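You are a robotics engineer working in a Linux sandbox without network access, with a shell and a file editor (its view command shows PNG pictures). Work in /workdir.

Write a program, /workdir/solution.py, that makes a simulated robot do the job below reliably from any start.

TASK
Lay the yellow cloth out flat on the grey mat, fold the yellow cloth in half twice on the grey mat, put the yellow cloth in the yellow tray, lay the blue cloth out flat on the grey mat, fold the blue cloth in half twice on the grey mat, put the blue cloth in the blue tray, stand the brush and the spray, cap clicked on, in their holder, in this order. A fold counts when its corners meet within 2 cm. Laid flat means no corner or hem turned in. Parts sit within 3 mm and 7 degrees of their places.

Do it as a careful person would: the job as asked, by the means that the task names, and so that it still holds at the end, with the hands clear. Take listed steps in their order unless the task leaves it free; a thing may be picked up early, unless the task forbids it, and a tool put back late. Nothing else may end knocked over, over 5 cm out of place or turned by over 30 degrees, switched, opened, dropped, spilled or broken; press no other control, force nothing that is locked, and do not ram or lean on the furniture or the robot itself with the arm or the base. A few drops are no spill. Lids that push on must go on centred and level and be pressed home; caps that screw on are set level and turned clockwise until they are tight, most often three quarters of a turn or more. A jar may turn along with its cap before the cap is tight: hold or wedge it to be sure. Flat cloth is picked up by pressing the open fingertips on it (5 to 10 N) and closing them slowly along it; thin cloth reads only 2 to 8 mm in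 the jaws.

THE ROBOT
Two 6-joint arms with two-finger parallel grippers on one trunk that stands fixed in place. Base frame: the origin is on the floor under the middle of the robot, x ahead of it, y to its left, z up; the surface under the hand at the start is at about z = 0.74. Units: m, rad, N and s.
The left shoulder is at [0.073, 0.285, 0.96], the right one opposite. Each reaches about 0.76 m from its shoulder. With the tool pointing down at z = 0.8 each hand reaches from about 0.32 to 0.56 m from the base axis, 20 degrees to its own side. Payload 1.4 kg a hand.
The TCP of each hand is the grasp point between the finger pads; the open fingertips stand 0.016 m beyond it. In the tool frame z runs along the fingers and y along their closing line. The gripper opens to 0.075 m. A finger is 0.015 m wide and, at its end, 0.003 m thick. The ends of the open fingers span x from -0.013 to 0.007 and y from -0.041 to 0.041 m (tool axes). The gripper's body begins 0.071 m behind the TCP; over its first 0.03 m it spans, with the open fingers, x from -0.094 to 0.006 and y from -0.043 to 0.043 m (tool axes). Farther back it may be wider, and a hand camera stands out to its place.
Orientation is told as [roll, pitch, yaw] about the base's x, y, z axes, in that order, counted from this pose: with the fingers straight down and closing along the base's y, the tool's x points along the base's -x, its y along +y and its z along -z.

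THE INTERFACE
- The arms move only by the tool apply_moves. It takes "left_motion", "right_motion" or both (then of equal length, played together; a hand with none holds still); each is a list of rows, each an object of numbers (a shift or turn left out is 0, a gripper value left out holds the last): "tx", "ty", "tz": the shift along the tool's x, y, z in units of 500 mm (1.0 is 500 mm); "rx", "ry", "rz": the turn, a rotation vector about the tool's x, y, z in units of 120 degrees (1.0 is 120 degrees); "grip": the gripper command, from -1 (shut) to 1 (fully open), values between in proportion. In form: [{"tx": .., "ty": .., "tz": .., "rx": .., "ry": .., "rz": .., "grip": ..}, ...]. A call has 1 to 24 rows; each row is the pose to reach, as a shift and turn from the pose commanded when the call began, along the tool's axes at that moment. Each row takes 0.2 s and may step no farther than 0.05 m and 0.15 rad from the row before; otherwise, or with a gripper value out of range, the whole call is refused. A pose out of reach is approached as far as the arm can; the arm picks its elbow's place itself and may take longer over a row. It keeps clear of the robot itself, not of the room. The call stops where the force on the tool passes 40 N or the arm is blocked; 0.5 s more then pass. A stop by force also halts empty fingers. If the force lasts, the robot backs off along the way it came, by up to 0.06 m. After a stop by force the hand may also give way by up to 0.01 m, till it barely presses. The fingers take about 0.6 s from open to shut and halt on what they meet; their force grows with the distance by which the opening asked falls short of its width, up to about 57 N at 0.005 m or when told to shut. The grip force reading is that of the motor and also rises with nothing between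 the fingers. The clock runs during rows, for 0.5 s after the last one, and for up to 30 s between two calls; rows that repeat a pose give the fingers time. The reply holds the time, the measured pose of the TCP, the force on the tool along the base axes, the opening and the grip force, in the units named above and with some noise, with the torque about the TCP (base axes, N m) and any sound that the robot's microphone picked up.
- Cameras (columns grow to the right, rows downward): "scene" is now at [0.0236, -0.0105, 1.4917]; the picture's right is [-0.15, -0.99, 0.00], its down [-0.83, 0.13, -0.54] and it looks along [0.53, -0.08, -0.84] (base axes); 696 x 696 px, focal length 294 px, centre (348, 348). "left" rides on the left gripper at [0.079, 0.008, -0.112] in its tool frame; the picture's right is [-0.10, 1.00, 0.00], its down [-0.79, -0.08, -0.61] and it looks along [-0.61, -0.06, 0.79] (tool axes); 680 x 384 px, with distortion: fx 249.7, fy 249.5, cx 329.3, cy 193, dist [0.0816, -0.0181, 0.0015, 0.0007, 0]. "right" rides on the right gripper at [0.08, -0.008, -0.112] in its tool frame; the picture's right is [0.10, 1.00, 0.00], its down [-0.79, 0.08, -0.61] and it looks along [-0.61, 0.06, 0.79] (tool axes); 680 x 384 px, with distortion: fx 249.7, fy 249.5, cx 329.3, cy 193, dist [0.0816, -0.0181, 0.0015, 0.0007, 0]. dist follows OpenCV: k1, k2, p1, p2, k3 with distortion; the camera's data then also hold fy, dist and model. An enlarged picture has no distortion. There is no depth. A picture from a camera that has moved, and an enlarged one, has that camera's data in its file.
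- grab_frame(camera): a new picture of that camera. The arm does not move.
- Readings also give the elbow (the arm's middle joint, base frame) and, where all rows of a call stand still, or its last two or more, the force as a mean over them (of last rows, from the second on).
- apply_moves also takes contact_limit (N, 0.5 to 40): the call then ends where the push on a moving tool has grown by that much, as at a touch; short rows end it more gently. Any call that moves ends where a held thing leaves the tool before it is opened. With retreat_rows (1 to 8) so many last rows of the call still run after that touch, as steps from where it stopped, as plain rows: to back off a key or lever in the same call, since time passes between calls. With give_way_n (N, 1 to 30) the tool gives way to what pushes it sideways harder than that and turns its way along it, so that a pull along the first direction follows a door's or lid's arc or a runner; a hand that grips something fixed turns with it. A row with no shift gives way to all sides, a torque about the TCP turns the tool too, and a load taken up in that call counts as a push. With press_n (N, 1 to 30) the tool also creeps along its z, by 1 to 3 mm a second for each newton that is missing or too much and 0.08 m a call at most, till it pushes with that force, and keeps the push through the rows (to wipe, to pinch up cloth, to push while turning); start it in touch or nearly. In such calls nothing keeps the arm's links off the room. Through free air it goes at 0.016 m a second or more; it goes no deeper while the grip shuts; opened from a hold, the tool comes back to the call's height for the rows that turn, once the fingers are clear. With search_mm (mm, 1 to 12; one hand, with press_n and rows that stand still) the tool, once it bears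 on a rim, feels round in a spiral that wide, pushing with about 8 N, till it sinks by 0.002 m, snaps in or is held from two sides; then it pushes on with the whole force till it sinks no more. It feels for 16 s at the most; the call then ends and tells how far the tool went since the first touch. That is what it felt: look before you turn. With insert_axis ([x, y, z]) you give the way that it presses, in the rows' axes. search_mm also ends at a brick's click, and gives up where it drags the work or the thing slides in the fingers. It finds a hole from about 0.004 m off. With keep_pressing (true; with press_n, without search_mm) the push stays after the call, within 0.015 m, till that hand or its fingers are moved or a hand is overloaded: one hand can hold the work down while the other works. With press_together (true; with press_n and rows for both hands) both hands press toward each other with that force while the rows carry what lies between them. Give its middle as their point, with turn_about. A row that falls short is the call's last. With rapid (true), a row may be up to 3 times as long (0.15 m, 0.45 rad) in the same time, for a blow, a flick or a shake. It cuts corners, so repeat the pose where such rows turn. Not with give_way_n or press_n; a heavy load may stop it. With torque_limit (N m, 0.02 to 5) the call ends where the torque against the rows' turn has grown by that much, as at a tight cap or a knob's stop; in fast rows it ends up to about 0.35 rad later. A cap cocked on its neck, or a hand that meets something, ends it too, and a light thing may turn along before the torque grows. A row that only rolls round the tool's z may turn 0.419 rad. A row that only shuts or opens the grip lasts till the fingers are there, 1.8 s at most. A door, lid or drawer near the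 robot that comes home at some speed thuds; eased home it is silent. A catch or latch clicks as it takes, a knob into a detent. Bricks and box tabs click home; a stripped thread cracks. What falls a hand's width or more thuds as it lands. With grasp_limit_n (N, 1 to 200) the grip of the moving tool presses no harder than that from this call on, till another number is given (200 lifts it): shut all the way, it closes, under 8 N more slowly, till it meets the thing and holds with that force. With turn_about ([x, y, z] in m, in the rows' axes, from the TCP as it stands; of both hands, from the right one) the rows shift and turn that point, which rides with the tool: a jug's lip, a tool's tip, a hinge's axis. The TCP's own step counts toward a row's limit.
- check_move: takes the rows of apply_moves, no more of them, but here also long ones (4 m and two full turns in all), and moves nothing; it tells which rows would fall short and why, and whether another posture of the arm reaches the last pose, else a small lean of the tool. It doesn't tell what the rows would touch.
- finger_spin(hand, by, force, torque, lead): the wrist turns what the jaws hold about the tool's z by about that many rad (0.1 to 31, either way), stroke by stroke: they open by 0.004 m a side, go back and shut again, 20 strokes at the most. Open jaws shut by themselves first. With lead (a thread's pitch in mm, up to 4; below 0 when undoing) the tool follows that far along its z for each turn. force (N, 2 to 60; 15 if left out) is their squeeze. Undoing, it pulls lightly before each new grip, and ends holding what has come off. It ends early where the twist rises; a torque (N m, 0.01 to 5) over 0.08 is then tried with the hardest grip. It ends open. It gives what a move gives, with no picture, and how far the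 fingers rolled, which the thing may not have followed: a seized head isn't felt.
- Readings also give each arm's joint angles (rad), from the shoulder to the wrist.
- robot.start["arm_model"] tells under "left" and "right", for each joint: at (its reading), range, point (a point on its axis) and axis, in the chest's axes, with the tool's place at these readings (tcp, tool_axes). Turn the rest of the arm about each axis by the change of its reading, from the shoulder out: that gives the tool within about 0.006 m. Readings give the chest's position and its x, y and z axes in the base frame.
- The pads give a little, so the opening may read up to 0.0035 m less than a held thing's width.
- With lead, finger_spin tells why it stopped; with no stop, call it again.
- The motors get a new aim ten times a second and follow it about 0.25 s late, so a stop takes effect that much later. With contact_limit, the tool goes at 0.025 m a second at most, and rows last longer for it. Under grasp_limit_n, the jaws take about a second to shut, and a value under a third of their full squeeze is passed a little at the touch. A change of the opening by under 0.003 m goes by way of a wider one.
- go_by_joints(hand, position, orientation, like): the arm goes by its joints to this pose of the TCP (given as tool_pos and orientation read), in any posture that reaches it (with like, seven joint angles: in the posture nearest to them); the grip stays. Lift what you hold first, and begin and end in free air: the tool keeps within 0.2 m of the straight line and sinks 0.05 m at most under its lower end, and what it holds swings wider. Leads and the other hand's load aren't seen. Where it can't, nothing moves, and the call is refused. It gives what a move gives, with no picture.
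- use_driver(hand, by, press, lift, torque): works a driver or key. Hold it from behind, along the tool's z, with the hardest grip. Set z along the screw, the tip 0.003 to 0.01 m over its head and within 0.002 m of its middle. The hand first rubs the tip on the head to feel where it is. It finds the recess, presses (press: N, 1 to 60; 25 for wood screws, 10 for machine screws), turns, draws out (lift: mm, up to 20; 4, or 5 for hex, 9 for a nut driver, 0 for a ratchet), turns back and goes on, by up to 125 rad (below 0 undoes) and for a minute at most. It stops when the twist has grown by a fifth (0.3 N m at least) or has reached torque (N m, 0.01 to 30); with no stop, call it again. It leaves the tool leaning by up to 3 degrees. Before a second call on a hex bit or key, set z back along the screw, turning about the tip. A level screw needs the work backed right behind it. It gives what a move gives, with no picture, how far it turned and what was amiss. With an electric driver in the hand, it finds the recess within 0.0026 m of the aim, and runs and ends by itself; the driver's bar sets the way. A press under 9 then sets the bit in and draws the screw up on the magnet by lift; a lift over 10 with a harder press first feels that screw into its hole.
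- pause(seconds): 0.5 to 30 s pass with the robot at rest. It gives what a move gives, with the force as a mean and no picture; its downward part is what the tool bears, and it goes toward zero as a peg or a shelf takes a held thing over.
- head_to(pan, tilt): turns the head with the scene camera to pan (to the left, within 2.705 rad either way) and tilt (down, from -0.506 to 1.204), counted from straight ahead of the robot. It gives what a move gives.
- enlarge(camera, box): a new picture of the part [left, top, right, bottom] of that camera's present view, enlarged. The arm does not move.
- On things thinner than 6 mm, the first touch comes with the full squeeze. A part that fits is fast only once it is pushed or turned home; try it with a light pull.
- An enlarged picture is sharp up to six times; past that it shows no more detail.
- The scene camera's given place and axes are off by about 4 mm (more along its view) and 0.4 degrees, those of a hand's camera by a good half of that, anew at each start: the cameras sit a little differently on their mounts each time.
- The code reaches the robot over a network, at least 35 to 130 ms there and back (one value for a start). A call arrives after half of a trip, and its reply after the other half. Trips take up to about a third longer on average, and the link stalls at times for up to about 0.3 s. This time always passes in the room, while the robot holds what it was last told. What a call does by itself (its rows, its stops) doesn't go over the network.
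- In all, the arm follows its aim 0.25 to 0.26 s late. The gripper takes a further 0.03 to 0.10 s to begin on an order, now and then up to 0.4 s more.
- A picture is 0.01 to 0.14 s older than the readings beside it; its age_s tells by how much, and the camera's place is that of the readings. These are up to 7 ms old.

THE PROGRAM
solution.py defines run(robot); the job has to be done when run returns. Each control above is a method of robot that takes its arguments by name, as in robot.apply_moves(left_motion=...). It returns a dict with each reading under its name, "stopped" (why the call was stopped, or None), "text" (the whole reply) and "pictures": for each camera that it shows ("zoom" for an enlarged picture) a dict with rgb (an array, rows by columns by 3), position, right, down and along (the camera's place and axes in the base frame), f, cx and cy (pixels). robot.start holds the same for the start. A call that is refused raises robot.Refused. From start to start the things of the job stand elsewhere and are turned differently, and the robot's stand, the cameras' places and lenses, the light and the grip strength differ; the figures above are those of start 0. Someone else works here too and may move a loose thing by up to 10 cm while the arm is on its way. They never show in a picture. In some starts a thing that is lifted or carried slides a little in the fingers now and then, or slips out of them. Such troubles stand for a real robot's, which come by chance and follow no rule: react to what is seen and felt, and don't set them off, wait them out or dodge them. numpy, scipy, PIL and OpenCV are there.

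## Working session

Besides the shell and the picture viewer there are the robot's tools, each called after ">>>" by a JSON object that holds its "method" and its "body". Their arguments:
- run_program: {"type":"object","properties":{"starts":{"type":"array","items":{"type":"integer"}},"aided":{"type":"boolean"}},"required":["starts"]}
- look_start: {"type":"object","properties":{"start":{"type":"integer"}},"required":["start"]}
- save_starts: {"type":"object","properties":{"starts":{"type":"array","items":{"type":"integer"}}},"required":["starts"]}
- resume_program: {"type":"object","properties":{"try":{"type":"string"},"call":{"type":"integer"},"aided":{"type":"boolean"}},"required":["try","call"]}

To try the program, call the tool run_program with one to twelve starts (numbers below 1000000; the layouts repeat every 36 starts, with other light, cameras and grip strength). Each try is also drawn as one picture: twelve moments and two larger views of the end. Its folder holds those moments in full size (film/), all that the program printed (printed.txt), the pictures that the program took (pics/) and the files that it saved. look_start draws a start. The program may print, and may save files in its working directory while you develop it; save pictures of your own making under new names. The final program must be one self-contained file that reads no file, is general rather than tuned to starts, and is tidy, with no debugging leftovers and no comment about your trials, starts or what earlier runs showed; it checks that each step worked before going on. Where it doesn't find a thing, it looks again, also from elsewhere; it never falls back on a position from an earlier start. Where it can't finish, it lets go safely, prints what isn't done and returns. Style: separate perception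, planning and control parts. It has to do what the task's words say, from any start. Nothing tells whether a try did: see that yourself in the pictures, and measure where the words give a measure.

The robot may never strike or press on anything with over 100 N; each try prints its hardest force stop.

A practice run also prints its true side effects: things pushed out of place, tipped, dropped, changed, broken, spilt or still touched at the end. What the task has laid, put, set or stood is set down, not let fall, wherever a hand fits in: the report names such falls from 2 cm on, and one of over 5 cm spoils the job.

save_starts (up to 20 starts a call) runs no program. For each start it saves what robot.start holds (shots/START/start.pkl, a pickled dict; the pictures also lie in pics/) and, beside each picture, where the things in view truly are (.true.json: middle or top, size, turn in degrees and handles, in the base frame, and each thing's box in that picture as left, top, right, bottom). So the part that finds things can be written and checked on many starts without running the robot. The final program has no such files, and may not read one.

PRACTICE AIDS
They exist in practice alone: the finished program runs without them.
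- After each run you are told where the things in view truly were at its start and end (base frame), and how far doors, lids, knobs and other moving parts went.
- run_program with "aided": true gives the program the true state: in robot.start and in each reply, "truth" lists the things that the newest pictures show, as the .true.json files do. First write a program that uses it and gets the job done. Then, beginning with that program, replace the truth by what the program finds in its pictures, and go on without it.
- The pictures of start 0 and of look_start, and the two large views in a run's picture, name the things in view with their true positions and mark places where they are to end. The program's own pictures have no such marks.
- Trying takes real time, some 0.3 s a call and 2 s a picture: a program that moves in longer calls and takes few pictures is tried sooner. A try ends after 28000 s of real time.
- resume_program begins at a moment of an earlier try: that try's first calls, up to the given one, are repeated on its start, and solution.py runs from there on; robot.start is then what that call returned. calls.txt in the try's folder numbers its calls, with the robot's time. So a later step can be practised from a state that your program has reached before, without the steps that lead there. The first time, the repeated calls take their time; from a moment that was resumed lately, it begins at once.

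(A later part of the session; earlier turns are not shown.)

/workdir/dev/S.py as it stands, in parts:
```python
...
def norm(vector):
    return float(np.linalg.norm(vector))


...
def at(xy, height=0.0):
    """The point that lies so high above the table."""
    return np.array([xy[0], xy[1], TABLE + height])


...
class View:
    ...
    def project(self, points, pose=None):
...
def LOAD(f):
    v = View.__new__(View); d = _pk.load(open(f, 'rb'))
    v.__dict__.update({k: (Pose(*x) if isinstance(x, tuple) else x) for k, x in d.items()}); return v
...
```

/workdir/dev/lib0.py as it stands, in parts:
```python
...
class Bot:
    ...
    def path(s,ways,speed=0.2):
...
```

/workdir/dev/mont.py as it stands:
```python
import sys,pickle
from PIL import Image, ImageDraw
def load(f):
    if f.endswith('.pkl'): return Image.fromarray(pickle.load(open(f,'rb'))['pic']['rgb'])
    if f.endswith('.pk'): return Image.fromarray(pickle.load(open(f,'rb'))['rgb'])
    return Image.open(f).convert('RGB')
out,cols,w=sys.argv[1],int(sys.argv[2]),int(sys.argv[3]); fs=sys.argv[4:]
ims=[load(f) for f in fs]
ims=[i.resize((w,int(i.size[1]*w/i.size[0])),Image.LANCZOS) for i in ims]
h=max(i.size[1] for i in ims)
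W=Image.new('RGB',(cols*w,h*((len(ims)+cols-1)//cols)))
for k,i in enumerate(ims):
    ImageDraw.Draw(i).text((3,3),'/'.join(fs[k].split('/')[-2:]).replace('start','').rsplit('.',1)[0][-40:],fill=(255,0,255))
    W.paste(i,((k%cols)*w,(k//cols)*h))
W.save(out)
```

View /tmp/m.jpg

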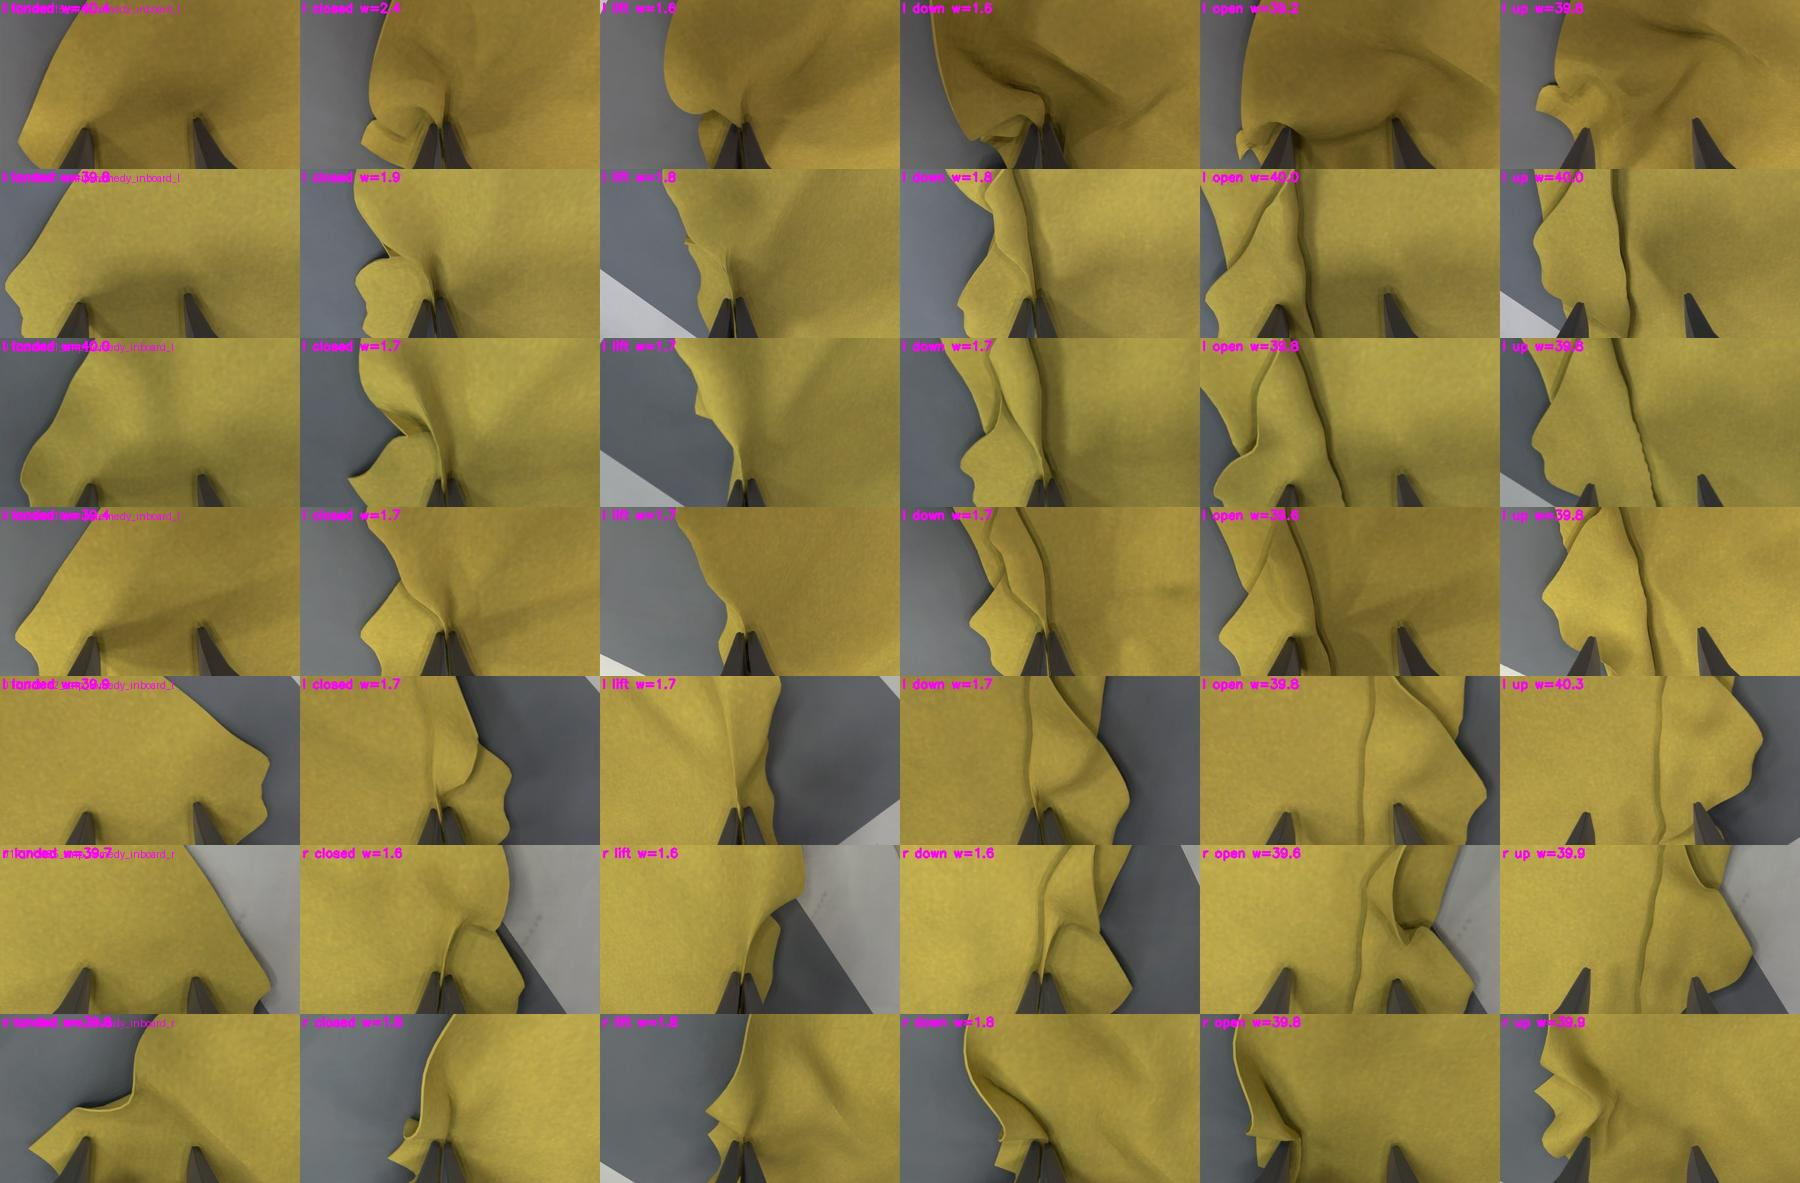

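```bash
cd /workdir && ls runs/01[5-9]_*/*layers*; sed -n '/plan time.*\[/,$p' runs/019_start12/log.txt | cut -c1-220 | tail -32; python3 dev/mont.py /tmp/m.jpg 1 1600 $(ls runs/01[5-9]_*/*strip_layers*)
```

```text
runs/017_start0/d016_strip_layers_v4roll_l.jpg
runs/017_start0/d019_strip_layers_along15_l.jpg
runs/017_start0/d022_strip_layers_v5_r.jpg
runs/017_start12/d028_strip_layers_v4_l.jpg
runs/017_start12/d031_strip_layers_v5_l.jpg
runs/017_start15/d025_strip_layers_both_l.jpg
runs/017_start15/d028_strip_layers_overedge_l.jpg
runs/017_start15/d031_strip_layers_along15_l.jpg
runs/019_start12/d031_strip_layers_r.jpg
runs/019_start12/d032_strip_layers_r.jpg
plan time 0.7 [0.5   0.866]
carry fold1 0.022 0.027 4 {'left': ([0.433, 0.15], -91, 0.1), 'right': ([0.431, -0.078], 89, 0.1)}
 landed l [0.431 0.151] z=0.1 tilt=-0.4 w=39.8 g=0 F=[-2.  1. 12.] | r [ 0.43  -0.077] z=-1.4 tilt=0.3 w=40.3 g=0 F=[ 2.  4. 10.] t=202.8 #164 miss [[-2.2, 1.1], [-1.3, 0.8]]
 closed False l [0.432 0.152] z=0.0 tilt=-0.4 w=2.0 g=59 F=[-0.  0. 13.] | r [ 0.429 -0.078] z=-1.8 tilt=0.3 w=1.8 g=59 F=[-0.  0. 11.] t=205.6 #167
 lifted l [0.428 0.151] z=120.1 tilt=-1.9 w=2.0 g=59 F=[-1. -0. -3.] | r [ 0.427 -0.081] z=121.9 tilt=1.1 w=1.8 g=59 F=[-0. -0. -3.] t=208.1 #170
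   ! 174 apply_moves left hand out of reach, approached as far as the arm can row 7 (row 7: the arm would meet the other arm; short by 0.014 m and 0.07 rad) []
 carried l [0.322 0.045] z=127.5 tilt=-0.8 w=2.0 g=59 F=[ 1. -0. -1.] | r [ 0.45  -0.116] z=129.6 tilt=2.7 w=1.8 g=59 F=[-4. -2. -1.] t=210.5 #174
fold1 area 198 len [238.  88. 266.  73.] cgap [ 1.  2. 14.  3.] hgap [ 5. 10.  7.  3.] [([0.47, -0.133], np.float32(0.78)), ([0.534, -0.089], np.float32(0.39))] [#186 t=221.5 real=808]
layers 0.075 8 right Pinch(place=array([0.3426, 0.0055]), yaw=0.7986705971175264, lean=np.float64(0.09999999999999987), opening=0.075, anchor=0.0, roll=0.0)
 landed r [0.34  0.003] z=-0.8 tilt=0.2 w=74.7 g=0 F=[ 1. -1. 10.] t=228.0 #190 miss [[-2.8, -2.6]]
 closed False r [0.338 0.005] z=-0.1 tilt=0.8 w=2.2 g=59 F=[1. 3. 8.] t=230.5 #191
 lifted r [0.34  0.002] z=35.2 tilt=0.2 w=2.2 g=60 F=[-3. -2. -2.] t=232.3 #193
layers 0.04 20 right Pinch(place=array([ 0.4384, -0.0861]), yaw=0.7986705971175263, lean=np.float64(0.09999999999999987), opening=0.04, anchor=0.0, roll=0.0)
 landed r [ 0.434 -0.088] z=-3.4 tilt=-0.1 w=39.6 g=0 F=[-3. -1. 23.] t=248.7 #204 miss [[-4.7, -1.7]]
 closed False r [ 0.434 -0.09 ] z=-2.8 tilt=-0.6 w=4.5 g=8 F=[ 0. -0. 22.] t=251.1 #205
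 lifted r [ 0.438 -0.088] z=38.2 tilt=-0.4 w=2.6 g=59 F=[ 1.  0. -1.] t=253.5 #207
   ! 211 apply_moves right hand out of reach, approached as far as the arm can row 1 (row 1: the arm can't take that pose from this posture; short by 0.0 m and 0.052 rad) []
trials area 208 len [215.  82. 267.  99.] cgap [ 4.  3.  6. 12.] hgap [4. 3. 6. 9.] [([0.289, 0.036], np.float32(0.84)), ([0.434, -0.129], np.float32(0.65)), ([0.513, -0.094], np.float32(0.44))] [#214 t=261.2 real=974]
fold2 [1. 0.]
carry fold2 0.022 0.027 4 {'left': ([0.332, 0.069], -51, 0.1), 'right': ([0.471, -0.103], -51, 0.1)}
 landed l [0.332 0.068] z=0.2 tilt=-0.2 w=59.4 g=0 F=[ 2. -1. 14.] | r [ 0.471 -0.103] z=-2.6 tilt=-0.3 w=59.6 g=0 F=[-1. -2. 15.] t=268.6 #219 miss [[0.1, -1.3], [0.2, -0.7]]
 closed False l [0.331 0.067] z=0.3 tilt=-0.6 w=6.6 g=43 F=[ 1. -1. 16.] | r [ 0.471 -0.102] z=-2.3 tilt=-0.3 w=9.1 g=54 F=[ 1. -0. 16.] t=271.4 #222
 lifted l [0.328 0.071] z=118.3 tilt=-0.2 w=6.5 g=42 F=[-1.  1. -3.] | r [ 0.454 -0.109] z=88.0 tilt=-1.2 w=6.4 g=42 F=[-2.  0. -3.] t=274.0 #225
 carried l [0.427 0.231] z=11.1 tilt=0.3 w=6.5 g=42 F=[-2. -1.  2.] | r [0.411 0.015] z=3.3 tilt=-1.6 w=3.0 g=59 F=[-8. -5.  9.] t=279.7 #229
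fold2 area 152 len [ 65. 251.  57. 261.] cgap [12.  4.  0. 12.] hgap [10.  2.  8.  4.] [([0.483, 0.237], np.float32(0.25)), ([0.434, 0.245], np.float32(0.13)), ([0.414, -0.0], np.float32(0.13)), ([0.48, -0.009], np.float
stow (0, 0.03, 0.04, 0) True
carry stow 0.022 0.027 4 {'left': ([0.458, 0.218], -50, 0.1)}
 landed l [0.458 0.217] z=1.3 tilt=-0.1 w=40.4 g=0 F=[-2.  0. 11.] t=294.8 #246 miss [[-0.0, -1.3]]
 closed False l [0.454 0.215] z=1.7 tilt=2.1 w=7.1 g=29 F=[ 5.  2. 11.] t=297.2 #248
 lifted l [0.489 0.246] z=58.3 tilt=0.4 w=6.9 g=28 F=[-0. -1.  0.] t=299.6 #250
 carried l [0.615 0.367] z=12.6 tilt=13.6 w=6.6 g=27 F=[ 1. -2.  1.] t=303.4 #253
```

View /tmp/m.jpg

```text
read_image /tmp/m.jpg failed: ret.returncode=1, ret.stderr=b'convert: the picture is 1600x4520 pixels; each side may be at most 4096\n'
```

```bash
cd /workdir && python3 - <<'E'
import glob,cv2,numpy as np
fs=sorted(glob.glob('runs/017_*/*strip_layers*'))
rows=[]
for f in fs:
    im=cv2.imread(f)[:,:1200]; im=np.pad(im,((0,0),(0,1200-im.shape[1]),(0,0))); cv2.putText(im,f[9:],(3,215),0,0.6,(255,255,255),2); rows.append(cv2.resize(im,None,fx=0.8,fy=0.8))
cv2.imwrite('/tmp/m.jpg',np.vstack([np.hstack(rows[k:k+2]) for k in range(0,8,2)]))
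E
```

```text
(no output)
```

View /tmp/m.jpg

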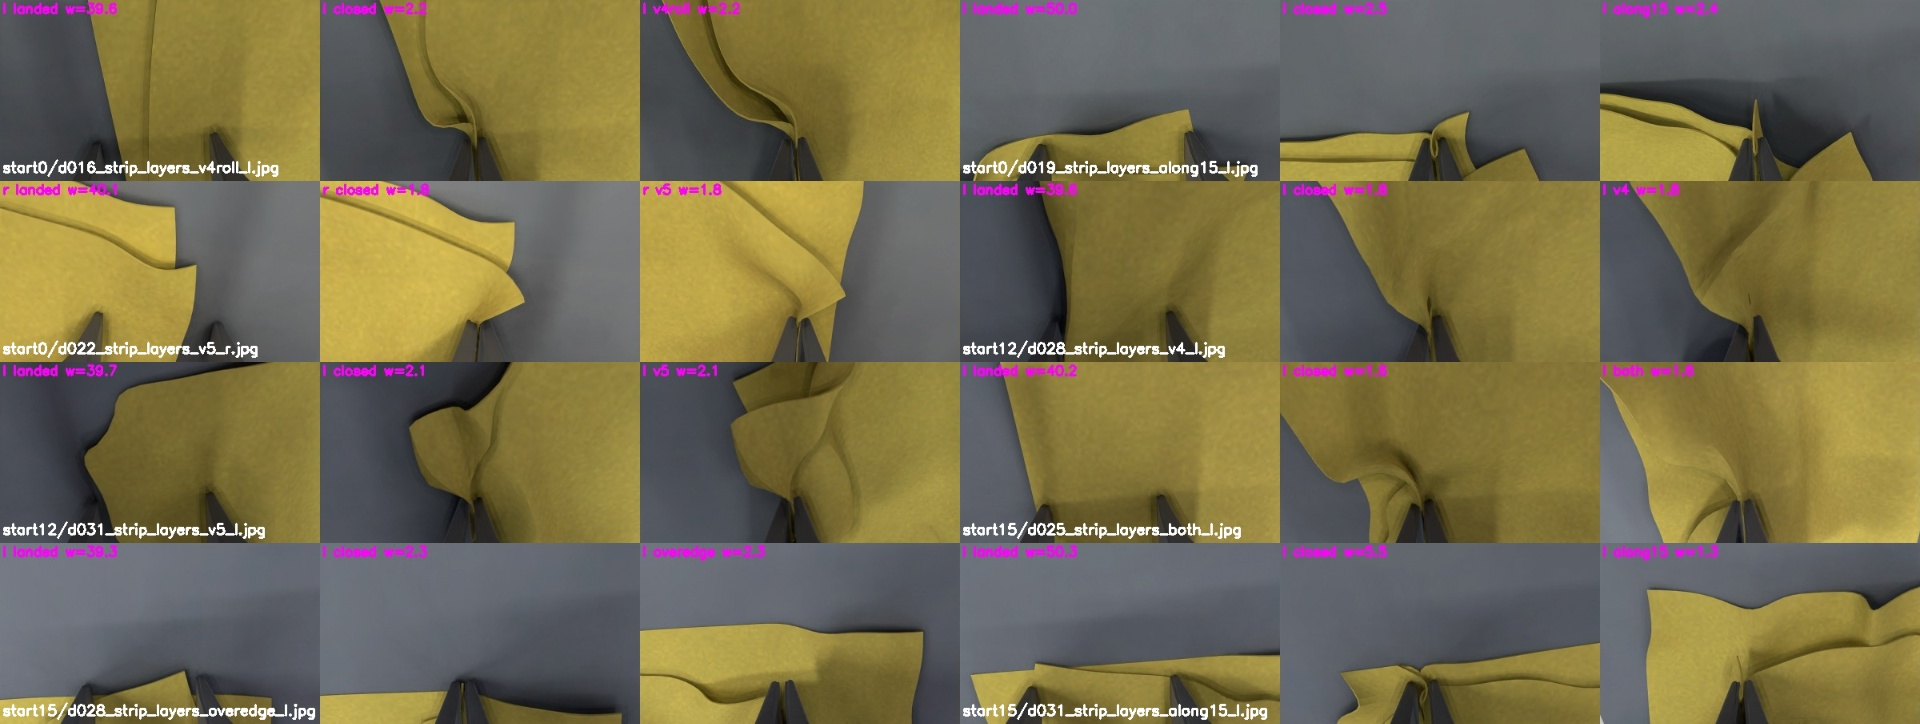

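```bash
cd /workdir && for d in runs/019_*; do grep -B1 -E '^   !' $d/log.txt | grep -v '^--' | sed "s/^/${d#runs/019_start}: /" | sed -e 's/apply_moves//; s/out of reach, approached as far as the arm can//' | cut -c1-200; done | grep -v 'left the tool' | head -90; grep -m1 -A0 'out of reach' runs/019_start12/texts.txt | cut -c1-900; head -c 1500 runs/019_start12/calls.txt
```

```text
11:  pressed l [0.449 0.198] z=1.1 tilt=0.1 w=1.9 g=54 F=[-2. -0.  9.] | r [ 0.451 -0.024] z=3.3 tilt=-0.9 w=1.6 g=54 F=[5. 4. 6.] t=228.5 #187
11:    ! 190  right hand  row 10 (row 10: the arm can't take that pose from this posture; short by 0.004 m and 0.0 rad) []
12:  closed False l [0.472 0.191] z=0.1 tilt=-0.0 w=1.6 g=60 F=[ 1. -0. 12.] | r [ 0.347 -0.012] z=-1.0 tilt=-0.0 w=4.8 g=8 F=[-2. -2. 10.] t=78.5 #63
12:  lifted l [0.428 0.151] z=120.1 tilt=-1.9 w=2.0 g=59 F=[-1. -0. -3.] | r [ 0.427 -0.081] z=121.9 tilt=1.1 w=1.8 g=59 F=[-0. -0. -3.] t=208.1 #170
12:    ! 174  left hand  row 7 (row 7: the arm would meet the other arm; short by 0.014 m and 0.07 rad) []
12:  lifted r [ 0.438 -0.088] z=38.2 tilt=-0.4 w=2.6 g=59 F=[ 1.  0. -1.] t=253.5 #207
12:    ! 211  right hand  row 1 (row 1: the arm can't take that pose from this posture; short by 0.0 m and 0.052 rad) []
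15:  pressed l [0.549 0.065] z=5.0 tilt=0.3 w=1.7 g=13 F=[-1.  0.  7.] t=63.6 #56
15:    ! 58  left hand  row 9 (row 9: the arm can't take that pose from this posture; short by 0.003 m and 0.0 rad) []
2: carry hang 0.028 0.029 4 {'left': ([0.428, -0.002], -2, 0.6), 'right': ([0.596, -0.007], 13, 0.6)}
2:    ! 81  right hand  row 12 (row 12: the arm would meet the other arm; short by 0.004 m and 0.0 rad) []
24: carry hang 0.018 0.03 4 {'left': ([0.529, 0.127], 13, 0.2), 'right': ([0.368, 0.091], 5, 0.6)}
24:    ! 64  right hand  row 4 (row 4: the arm would meet the robot's body; short by 0.009 m and 0.017 rad) []
3:  pressed l [0.552 0.02 ] z=4.7 tilt=0.2 w=2.2 g=18 F=[-3.  2.  8.] t=61.0 #53
3:    ! 55  left hand  row 4 (row 4: the arm is stretched; short by 0.011 m and 0.0 rad) []
3:  pressed l [0.494 0.194] z=2.1 tilt=-0.2 w=2.0 g=53 F=[ 1. -1.  5.] | r [ 0.495 -0.026] z=1.2 tilt=0.3 w=2.7 g=6 F=[4. 2. 6.] t=190.3 #151
3:    ! 154  left hand  row 6 (row 6: the arm can't take that pose from this posture; short by 0.003 m and 0.0 rad) []
7:  closed False l [0.363 0.151] z=1.2 tilt=0.6 w=1.4 g=4 F=[-2.  2. 11.] t=49.9 #44
7:  pressed l [ 0.43  -0.078] z=2.3 tilt=1.1 w=0.5 g=0 F=[-4.  3.  5.] t=59.2 #53
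7:    ! 55  left hand  row 7 (row 7: the arm can't take that pose from this posture; short by 0.004 m and 0.0 rad) []
7: carry drag 0.02 0.022 4 {'left': ([0.48, 0.172], 40, 0.1)}
7:    ! 60  stopped in row 9 (left hand): the force on the tool passed its limit at 40 N (the readings are from after the stop); the commanded pose is now the measured one []
9:  pressed l [ 0.527 -0.034] z=8.5 tilt=-0.7 w=1.7 g=54 F=[ 1. -3.  8.] t=59.3 #53
9:    ! 55  left hand  row 10 (row 10: the arm is stretched; short by 0.004 m and 0.0 rad) []
9:  closed False l [0.354 0.037] z=1.5 tilt=0.8 w=1.8 g=54 F=[ 1. -1. 14.] | r [ 0.551 -0.059] z=-0.4 tilt=0.2 w=1.9 g=53 F=[4. 4. 9.] t=76.5 #65
9:    ! 66  left hand  row 4 (row 4: the arm would meet the other arm; short by 0.023 m and 0.07 rad) []
9:  carried l [0.345 0.028] z=21.3 tilt=-3.6 w=1.8 g=54 F=[ 0. -1.  0.] | r [ 0.548 -0.058] z=53.3 tilt=-10.1 w=1.9 g=54 F=[ 3.  3. -1.] t=77.9 #66
9:    ! 67  right hand  row 1 (row 1: the arm would meet the other arm; short by 0.011 m and 0.052 rad) []
#174 apply_moves rows=20 dt=2.4 time_s: 210.5 | left_tool_pos: [0.3205, 0.0461, 0.8845] | left_force: [1.1, -0.4, -0.7] | left_gripper_width: 0.002 | left_gripper_force: 59.2 | left_joint angles: [0.764, 0.506, 0.0, 1.56, 1.014, 1.506, -0.175] | left hand out of reach, approached as far as the arm can: row 7 (row 7: the arm would meet the other arm; short by 0.014 m and 0.07 rad) | right_tool_pos: [0.4484, -0.1096, 0.8889] | right_force: [-3.8, -1.8, -1.2] | right_gripper_width: 0.0018 | right_gripper_force: 59.3 | right_joint angles: [0.527, 0.674, 0.0, 1.274, 1.192, 1.491, -1.489] | left joints allow a turn about the tool's z of: [1.92, -2.269] | right joints allow a turn about the tool's z of: [3.665, -0.524]
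1 2.3 s apply_moves
2 3.4 s head_to
3 3.5 s grab_frame
4 3.7 s enlarge
5 4.3 s enlarge
6 6.1 s apply_moves
7 6.2 s grab_frame
8 8.9 s apply_moves
9 9.0 s grab_frame
10 10.9 s apply_moves
11 11.0 s grab_frame
12 13.2 s apply_moves
13 13.3 s grab_frame
14 15.8 s apply_moves
15 15.9 s grab_frame
16 18.0 s apply_moves
17 18.1 s grab_frame
18 20.2 s apply_moves
19 20.3 s grab_frame
20 23.0 s apply_moves
21 23.1 s enlarge
22 25.6 s apply_moves
23 25.7 s grab_frame
24 28.2 s apply_moves
25 28.3 s grab_frame
26 30.2 s apply_moves
27 30.3 s grab_frame
28 32.5 s apply_moves
29 32.6 s grab_frame
30 35.0 s apply_moves
31 35.1 s grab_frame
32 37.1 s apply_moves
33 37.2 s grab_frame
34 39.2 s apply_moves
35 39.3 s grab_frame
36 42.5 s apply_moves
37 42.6 s enlarge
38 43.1 s enlarge
39 43.4 s grab_frame
40 46.3 s apply_moves
41 47.3 s apply_moves
42 48.1 s apply_moves
43 49.3 s apply_moves
44 51.7 s apply_moves
45 54.8 s apply_moves
46 56.0 s apply_moves
47 56.8 s apply_moves
48 56.9 s enlarge
49 58.2 s apply_moves
50 58.3 s enlarge
51 59.1 s apply_moves
52 60.5 s apply_moves
53 60.6 s enlarge
54 63.7 s apply_moves
55 63.8 s enlarge
56 65.2 s apply_moves
57 68.4 s apply_moves
58 68.5 s enlarge
59 73.0 s apply_moves
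60 74.0 s apply_moves
61 74.8 s apply_moves
62 76.0 s apply_moves
63 78.5 s apply_moves
64 80.1 s apply_moves
65 81.9 s apply_moves
66 82.7 s apply_moves
67 82.8 s enlarge
68 83.0 s enlarge
69 84.4 s apply_moves
70 84.5 s enlarge
71 84.7 s enlarge
72 85.5 s apply_moves
73 86.7 s 
```

```bash
cd /workdir && python3 dev/mont.py /tmp/m.jpg 3 660 runs/018_start{0,21,34,4,9,31}/d003_items.pk; python3 - <<'E'
import json,glob
for s in (0,21):
    t=json.load(open(f'shots/{s}/pics/000_scene.true.json'))
    for x in (t if isinstance(t,list) else t.get('things',t)):
        print({k:v for k,v in x.items()})
E
ls shots | wc -l
```

```text
{'name': 'yellow cloth', 'centre': [0.34, 0.263, 0.753], 'corners': [[0.404, 0.321, 0.741], [0.24, 0.305, 0.741], [0.278, 0.147, 0.741], [0.448, 0.195, 0.743]], 'top_z': 0.79, 'box': [194, 373, 272, 457]}
{'name': 'grey mat', 'top': [0.433, 0.01, 0.74], 'size': [0.33, 0.33], 'yaw': -90.0}
{'name': 'yellow tray', 'top': [0.573, 0.282, 0.744], 'size': [0.17, 0.17], 'yaw': -90.0}
{'name': 'blue cloth', 'centre': [0.4, -0.291, 0.752], 'corners': [[0.379, -0.209, 0.741], [0.322, -0.205, 0.749], [0.405, -0.37, 0.742], [0.502, -0.332, 0.77]], 'top_z': 0.786, 'box': [398, 330, 451, 392]}
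{'name': 'blue tray', 'top': [0.573, -0.262, 0.744], 'size': [0.17, 0.17], 'yaw': -90.0}
{'name': 'screen spray', 'centre': [0.371, -0.538, 0.786], 'size': [0.032, 0.032, 0.092], 'yaw': -27.0, 'tilt': 0, 'foot_top_z': [0.74, 0.832], 'box': [502, 345, 526, 368]}
{'name': 'dust brush', 'centre': [0.495, -0.501, 0.787], 'size': [0.026, 0.026, 0.094], 'yaw': 123.0, 'tilt': 0, 'foot_top_z': [0.74, 0.834], 'box': [476, 309, 495, 333]}
{'name': 'spray cap', 'centre': [0.325, -0.314, 0.754], 'size': [0.024, 0.024, 0.029], 'yaw': 64.0, 'tilt': 0, 'foot_top_z': [0.74, 0.769], 'box': [435, 380, 446, 392]}
{'name': 'parcel box right front ear', 'centre': [0.297, -0.701, 0.741], 'handles': [[0.302, -0.678, 0.741]], 'moves': 'turns', 'axis': [1.0, 0.0, 0.0], 'pivot': [0.297, -0.73, 0.741], 'now': -0.0, 'shut_open': [90.0, 0.0], 'box': [560, 371, 588, 386]}
{'name': 'parcel box inner wall', 'centre': [0.418, -0.648, 0.741], 'handles': [[0.418, -0.633, 0.741]], 'moves': 'turns', 'axis': [1.0, 0.0, 0.0], 'pivot': [0.418, -0.672, 0.741], 'now': -0.0, 'shut_open': [90.0, 0.0], 'box': [515, 320, 559, 373]}
{'name': 'mended phone', 'centre': [0.468, -0.565, 0.748], 'size': [0.112, 0.048, 0.016], 'yaw': -174.0, 'tilt': 0, 'foot_top_z': [0.74, 0.756], 'box': [488, 318, 520, 351]}
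{'name': 'parcel box wall top', 'centre': [0.418, -0.675, 0.741], 'moves': 'turns', 'axis': [1.0, 0.0, 0.0], 'pivot': [0.418, -0.679, 0.741], 'now': -0.0, 'shut_open': [90.0, 0.0], 'box': [529, 320, 561, 371]}
{'name': 'parcel box front wall', 'centre': [0.418, -0.703, 0.741], 'moves': 'turns', 'axis': [1.0, 0.0, 0.0], 'pivot': [0.418, -0.727, 0.741], 'now': -0.0, 'shut_open': [90.0, 0.0], 'box': [530, 317, 574, 372]}
{'name': 'parcel box right side', 'centre': [0.297, -0.793, 0.741], 'moves': 'turns', 'axis': [0.0, 1.0, 0.0], 'pivot': [0.321, -0.793, 0.741], 'now': 0.0, 'shut_open': [90.0, 0.0], 'box': [586, 364, 613, 384]}
{'name': 'parcel box', 'centre': [0.418, -0.793, 0.741], 'size': [0.193, 0.133, 0.003], 'yaw': -180.0, 'tilt': 0, 'foot_top_z': [0.74, 0.743], 'box': [544, 312, 613, 365]}
{'name': 'yellow cloth', 'centre': [0.362, 0.428, 0.755], 'corners': [[0.278, 0.505, 0.741], [0.256, 0.391, 0.758], [0.451, 0.348, 0.741], [0.449, 0.449, 0.755]], 'top_z': 0.787, 'box': [162, 328, 237, 397]}
{'name': 'grey mat', 'top': [0.433, 0.11, 0.74], 'size': [0.33, 0.33], 'yaw': -90.0}
{'name': 'yellow tray', 'top': [0.573, 0.382, 0.744], 'size': [0.17, 0.17], 'yaw': -90.0}
{'name': 'blue cloth', 'centre': [0.334, -0.16, 0.753], 'corners': [[0.283, -0.077, 0.741], [0.227, -0.107, 0.756], [0.385, -0.233, 0.75], [0.457, -0.206, 0.741]], 'top_z': 0.791, 'box': [384, 340, 444, 416]}
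{'name': 'blue tray', 'top': [0.573, -0.162, 0.744], 'size': [0.17, 0.17], 'yaw': -90.0}
{'name': 'screen spray', 'centre': [0.304, -0.408, 0.786], 'size': [0.032, 0.032, 0.092], 'yaw': 77.0, 'tilt': 0, 'foot_top_z': [0.74, 0.832], 'box': [505, 379, 533, 401]}
{'name': 'dust brush', 'centre': [0.32, -0.254, 0.787], 'size': [0.026, 0.026, 0.094], 'yaw': -80.0, 'tilt': 0, 'foot_top_z': [0.74, 0.834], 'box': [447, 368, 468, 390]}
{'name': 'spray cap', 'centre': [0.268, -0.342, 0.754], 'size': [0.024, 0.024, 0.029], 'yaw': 71.0, 'tilt': 0, 'foot_top_z': [0.74, 0.769], 'box': [484, 399, 498, 411]}
{'name': 'blue tray', 'centre': [0.573, -0.162, 0.75], 'size': [0.176, 0.176, 0.02], 'yaw': -90.0, 'tilt': 0, 'foot_top_z': [0.74, 0.76], 'box': [382, 280, 445, 332]}
{'name': 'mended phone', 'centre': [0.468, -0.465, 0.748], 'size': [0.112, 0.048, 0.016], 'yaw': -174.0, 'tilt': 0, 'foot_top_z': [0.74, 0.756], 'box': [506, 322, 537, 359]}
{'name': 'parcel box inner wall', 'centre': [0.418, -0.548, 0.741], 'handles': [[0.418, -0.533, 0.741]], 'moves': 'turns', 'axis': [1.0, 0.0, 0.0], 'pivot': [0.418, -0.572, 0.741], 'now': -0.0, 'shut_open': [90.0, 0.0], 'box': [537, 330, 570, 390]}
{'name': 'parcel box wall top', 'centre': [0.418, -0.575, 0.741], 'moves': 'turns', 'axis': [1.0, 0.0, 0.0], 'pivot': [0.418, -0.579, 0.741], 'now': -0.0, 'shut_open': [90.0, 0.0], 'box': [554, 330, 568, 371]}
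{'name': 'yellow tray', 'centre': [0.573, 0.382, 0.75], 'size': [0.176, 0.176, 0.02], 'yaw': -90.0, 'tilt': 0, 'foot_top_z': [0.74, 0.76], 'box': [197, 273, 250, 324]}
36
```

View /tmp/m.jpg

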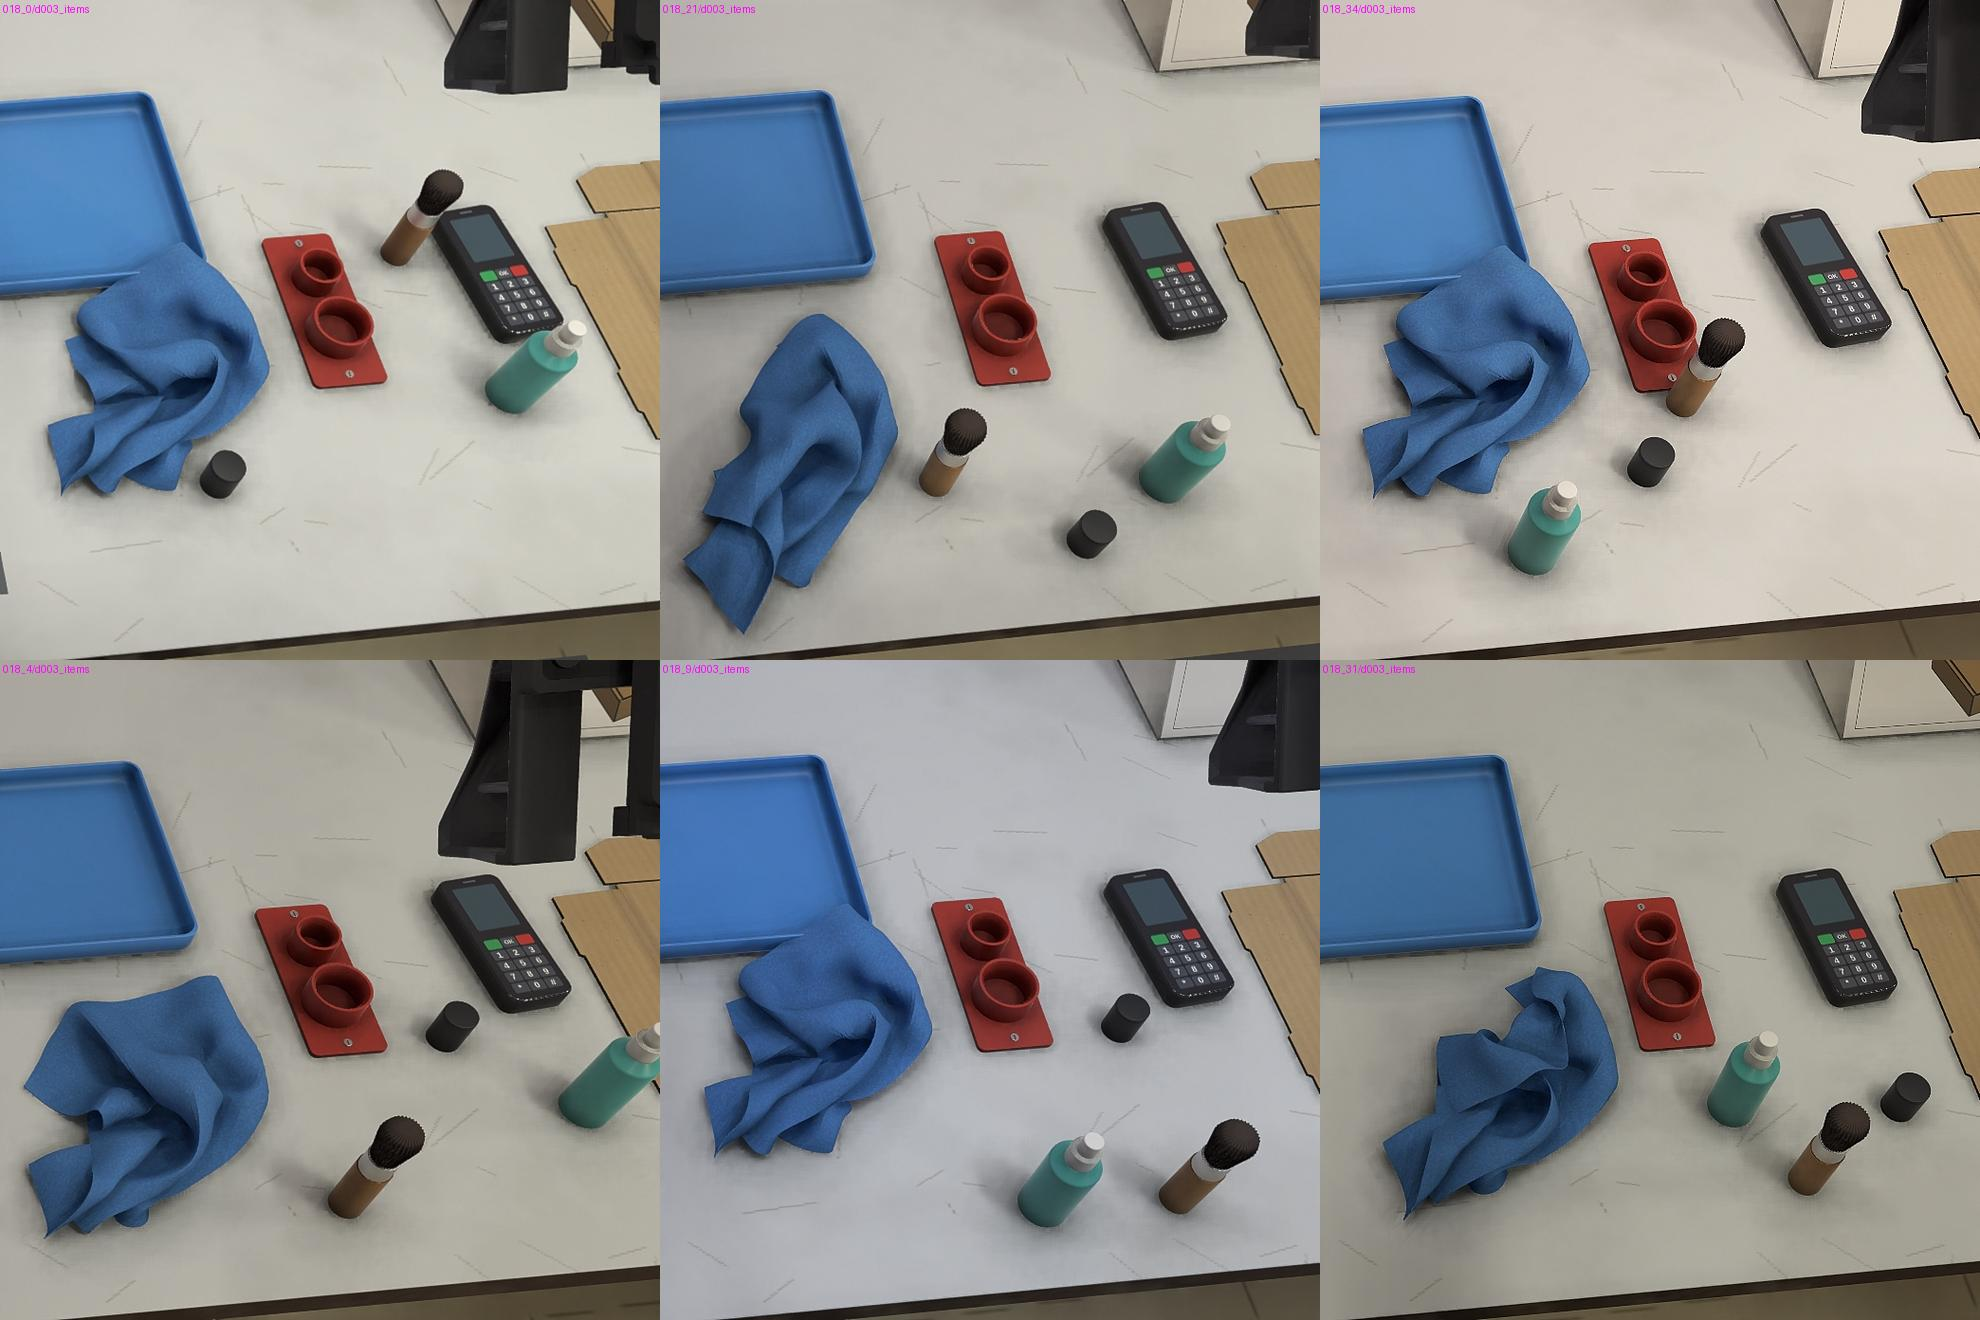

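```bash
cd /workdir && cat > dev/prof.py <<'E'
import sys,json,glob; sys.path.insert(0,'/workdir/dev')
from S import *
def truth(s): 
    t=json.load(open(f'/workdir/shots/{s}/pics/000_scene.true.json')); t=t if isinstance(t,list) else t.get('things',t)
    return {x['name']:x for x in t[::-1]}
if __name__=='__main__':
    ims=[]
    for s in (21,9):
        v=LOAD(f'runs/018_start{s}/d003_items.pk'); T=truth(s)
        for n in ('screen spray','dust brush','spray cap','holder'):
            c=T[n]['centre'] if n!='holder' else np.array(T['grey mat']['top'])+[0,-0.43,0]
            p=v.project(at(c,0.045 if n in ('screen spray','dust brush') else 0.012)); h=75 if n!='holder' else 100
            ims.append(cv2.resize(cv2.getRectSubPix(v.rgb,(2*h,2*h),tuple(map(float,p))),(480,480),interpolation=cv2.INTER_CUBIC))
    cv2.imwrite('/tmp/m.png',np.vstack([np.hstack(ims[:4]),np.hstack(ims[4:])])[...,::-1])
    print(v.rgb.shape,v.focal)
    for s in range(36):
        T=truth(s); m=np.array(T['grey mat']['top'][:2]); print(s,m,*[(n[:6],np.round(T[n]['centre'][:2],3).tolist(),round(norm(np.array(T[n]['centre'][:2])-[0.06,-0.3]),2)) if n in T else None for n in ('screen spray','dust brush','spray cap')])
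E
python3 dev/prof.py
```

```text
(696, 696, 3) [1332. 1332.]
0 [0.433 0.01 ] ('screen', [0.371, -0.538], 0.39) ('dust b', [0.495, -0.501], 0.48) ('spray ', [0.325, -0.314], 0.27)
1 [0.433 0.11 ] ('screen', [0.288, -0.233], 0.24) ('dust b', [0.314, -0.306], 0.25) ('spray ', [0.364, -0.388], 0.32)
2 [0.533 0.11 ] ('screen', [0.468, -0.334], 0.41) ('dust b', [0.409, -0.401], 0.36) ('spray ', [0.392, -0.275], 0.33)
3 [0.483 0.11 ] ('screen', [0.376, -0.452], 0.35) ('dust b', [0.409, -0.398], 0.36) ('spray ', [0.383, -0.248], 0.33)
4 [ 0.533 -0.04 ] ('screen', [0.432, -0.619], 0.49) ('dust b', [0.378, -0.438], 0.35) ('spray ', [0.496, -0.549], 0.5)
5 [0.383 0.01 ] ('screen', [0.231, -0.522], 0.28) ('dust b', [0.297, -0.468], 0.29) ('spray ', [0.254, -0.343], 0.2)
6 [0.483 0.01 ] ('screen', [0.327, -0.4], 0.29) ('dust b', [0.405, -0.441], 0.37) ('spray ', [0.411, -0.517], 0.41)
7 [0.483 0.01 ] ('screen', [0.304, -0.49], 0.31) ('dust b', [0.342, -0.387], 0.3) ('spray ', [0.377, -0.452], 0.35)
8 [0.483 0.06 ] ('screen', [0.39, -0.442], 0.36) ('dust b', [0.315, -0.332], 0.26) ('spray ', [0.297, -0.378], 0.25)
9 [0.483 0.06 ] ('screen', [0.323, -0.362], 0.27) ('dust b', [0.319, -0.449], 0.3) ('spray ', [0.448, -0.456], 0.42)
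10 [0.433 0.16 ] ('screen', [0.351, -0.227], 0.3) ('dust b', [0.408, -0.344], 0.35) ('spray ', [0.295, -0.322], 0.24)
11 [0.433 0.11 ] ('screen', [0.352, -0.371], 0.3) ('dust b', [0.293, -0.205], 0.25) ('spray ', [0.338, -0.309], 0.28)
12 [0.433 0.06 ] ('screen', [0.317, -0.435], 0.29) ('dust b', [0.304, -0.31], 0.24) ('spray ', [0.384, -0.343], 0.33)
13 [0.533 0.11 ] ('screen', [0.402, -0.389], 0.35) ('dust b', [0.43, -0.274], 0.37) ('spray ', [0.403, -0.223], 0.35)
14 [ 0.483 -0.04 ] ('screen', [0.317, -0.538], 0.35) ('dust b', [0.368, -0.482], 0.36) ('spray ', [0.322, -0.45], 0.3)
15 [0.483 0.16 ] ('screen', [0.365, -0.236], 0.31) ('dust b', [0.363, -0.338], 0.31) ('spray ', [0.307, -0.26], 0.25)
16 [0.483 0.11 ] ('screen', [0.34, -0.292], 0.28) ('dust b', [0.614, -0.431], 0.57) ('spray ', [0.327, -0.354], 0.27)
17 [0.483 0.11 ] ('screen', [0.371, -0.214], 0.32) ('dust b', [0.386, -0.367], 0.33) ('spray ', [0.338, -0.289], 0.28)
18 [0.433 0.06 ] ('screen', [0.338, -0.423], 0.3) ('dust b', [0.292, -0.349], 0.24) ('spray ', [0.269, -0.402], 0.23)
19 [0.483 0.06 ] ('screen', [0.357, -0.418], 0.32) ('dust b', [0.384, -0.338], 0.33) ('spray ', [0.327, -0.477], 0.32)
20 [0.433 0.06 ] ('screen', [0.277, -0.451], 0.26) ('dust b', [0.486, -0.442], 0.45) ('spray ', [0.334, -0.324], 0.28)
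21 [0.433 0.11 ] ('screen', [0.304, -0.408], 0.27) ('dust b', [0.32, -0.254], 0.26) ('spray ', [0.268, -0.342], 0.21)
22 [0.433 0.01 ] ('screen', [0.303, -0.497], 0.31) ('dust b', [0.297, -0.365], 0.25) ('spray ', [0.336, -0.438], 0.31)
23 [0.533 0.01 ] ('screen', [0.423, -0.392], 0.37) ('dust b', [0.468, -0.47], 0.44) ('spray ', [0.385, -0.496], 0.38)
24 [0.533 0.01 ] ('screen', [0.379, -0.437], 0.35) ('dust b', [0.366, -0.503], 0.37) ('spray ', [0.494, -0.502], 0.48)
25 [0.533 0.01 ] ('screen', [0.436, -0.41], 0.39) ('dust b', [0.366, -0.254], 0.31) ('spray ', [0.385, -0.344], 0.33)
26 [0.483 0.06 ] ('screen', [0.356, -0.375], 0.31) ('dust b', [0.336, -0.512], 0.35) ('spray ', [0.304, -0.318], 0.24)
27 [0.533 0.11 ] ('screen', [0.525, -0.374], 0.47) ('dust b', [0.43, -0.332], 0.37) ('spray ', [0.386, -0.426], 0.35)
28 [0.433 0.11 ] ('screen', [0.311, -0.298], 0.25) ('dust b', [0.296, -0.386], 0.25) ('spray ', [0.317, -0.214], 0.27)
29 [0.483 0.01 ] ('screen', [0.391, -0.38], 0.34) ('dust b', [0.305, -0.552], 0.35) ('spray ', [0.409, -0.55], 0.43)
30 [0.433 0.01 ] ('screen', [0.335, -0.52], 0.35) ('dust b', [0.412, -0.391], 0.36) ('spray ', [0.336, -0.46], 0.32)
31 [0.483 0.16 ] ('screen', [0.39, -0.304], 0.33) ('dust b', [0.332, -0.339], 0.27) ('spray ', [0.379, -0.418], 0.34)
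32 [0.433 0.01 ] ('screen', [0.278, -0.471], 0.28) ('dust b', [0.353, -0.389], 0.31) ('spray ', [0.279, -0.333], 0.22)
33 [0.533 0.01 ] ('screen', [0.406, -0.541], 0.42) ('dust b', [0.404, -0.405], 0.36) ('spray ', [0.45, -0.46], 0.42)
34 [0.483 0.06 ] ('screen', [0.328, -0.252], 0.27) ('dust b', [0.427, -0.382], 0.38) ('spray ', [0.378, -0.341], 0.32)
35 [0.433 0.11 ] ('screen', [0.336, -0.431], 0.31) ('dust b', [0.26, -0.215], 0.22) ('spray ', [0.258, -0.374], 0.21)
```

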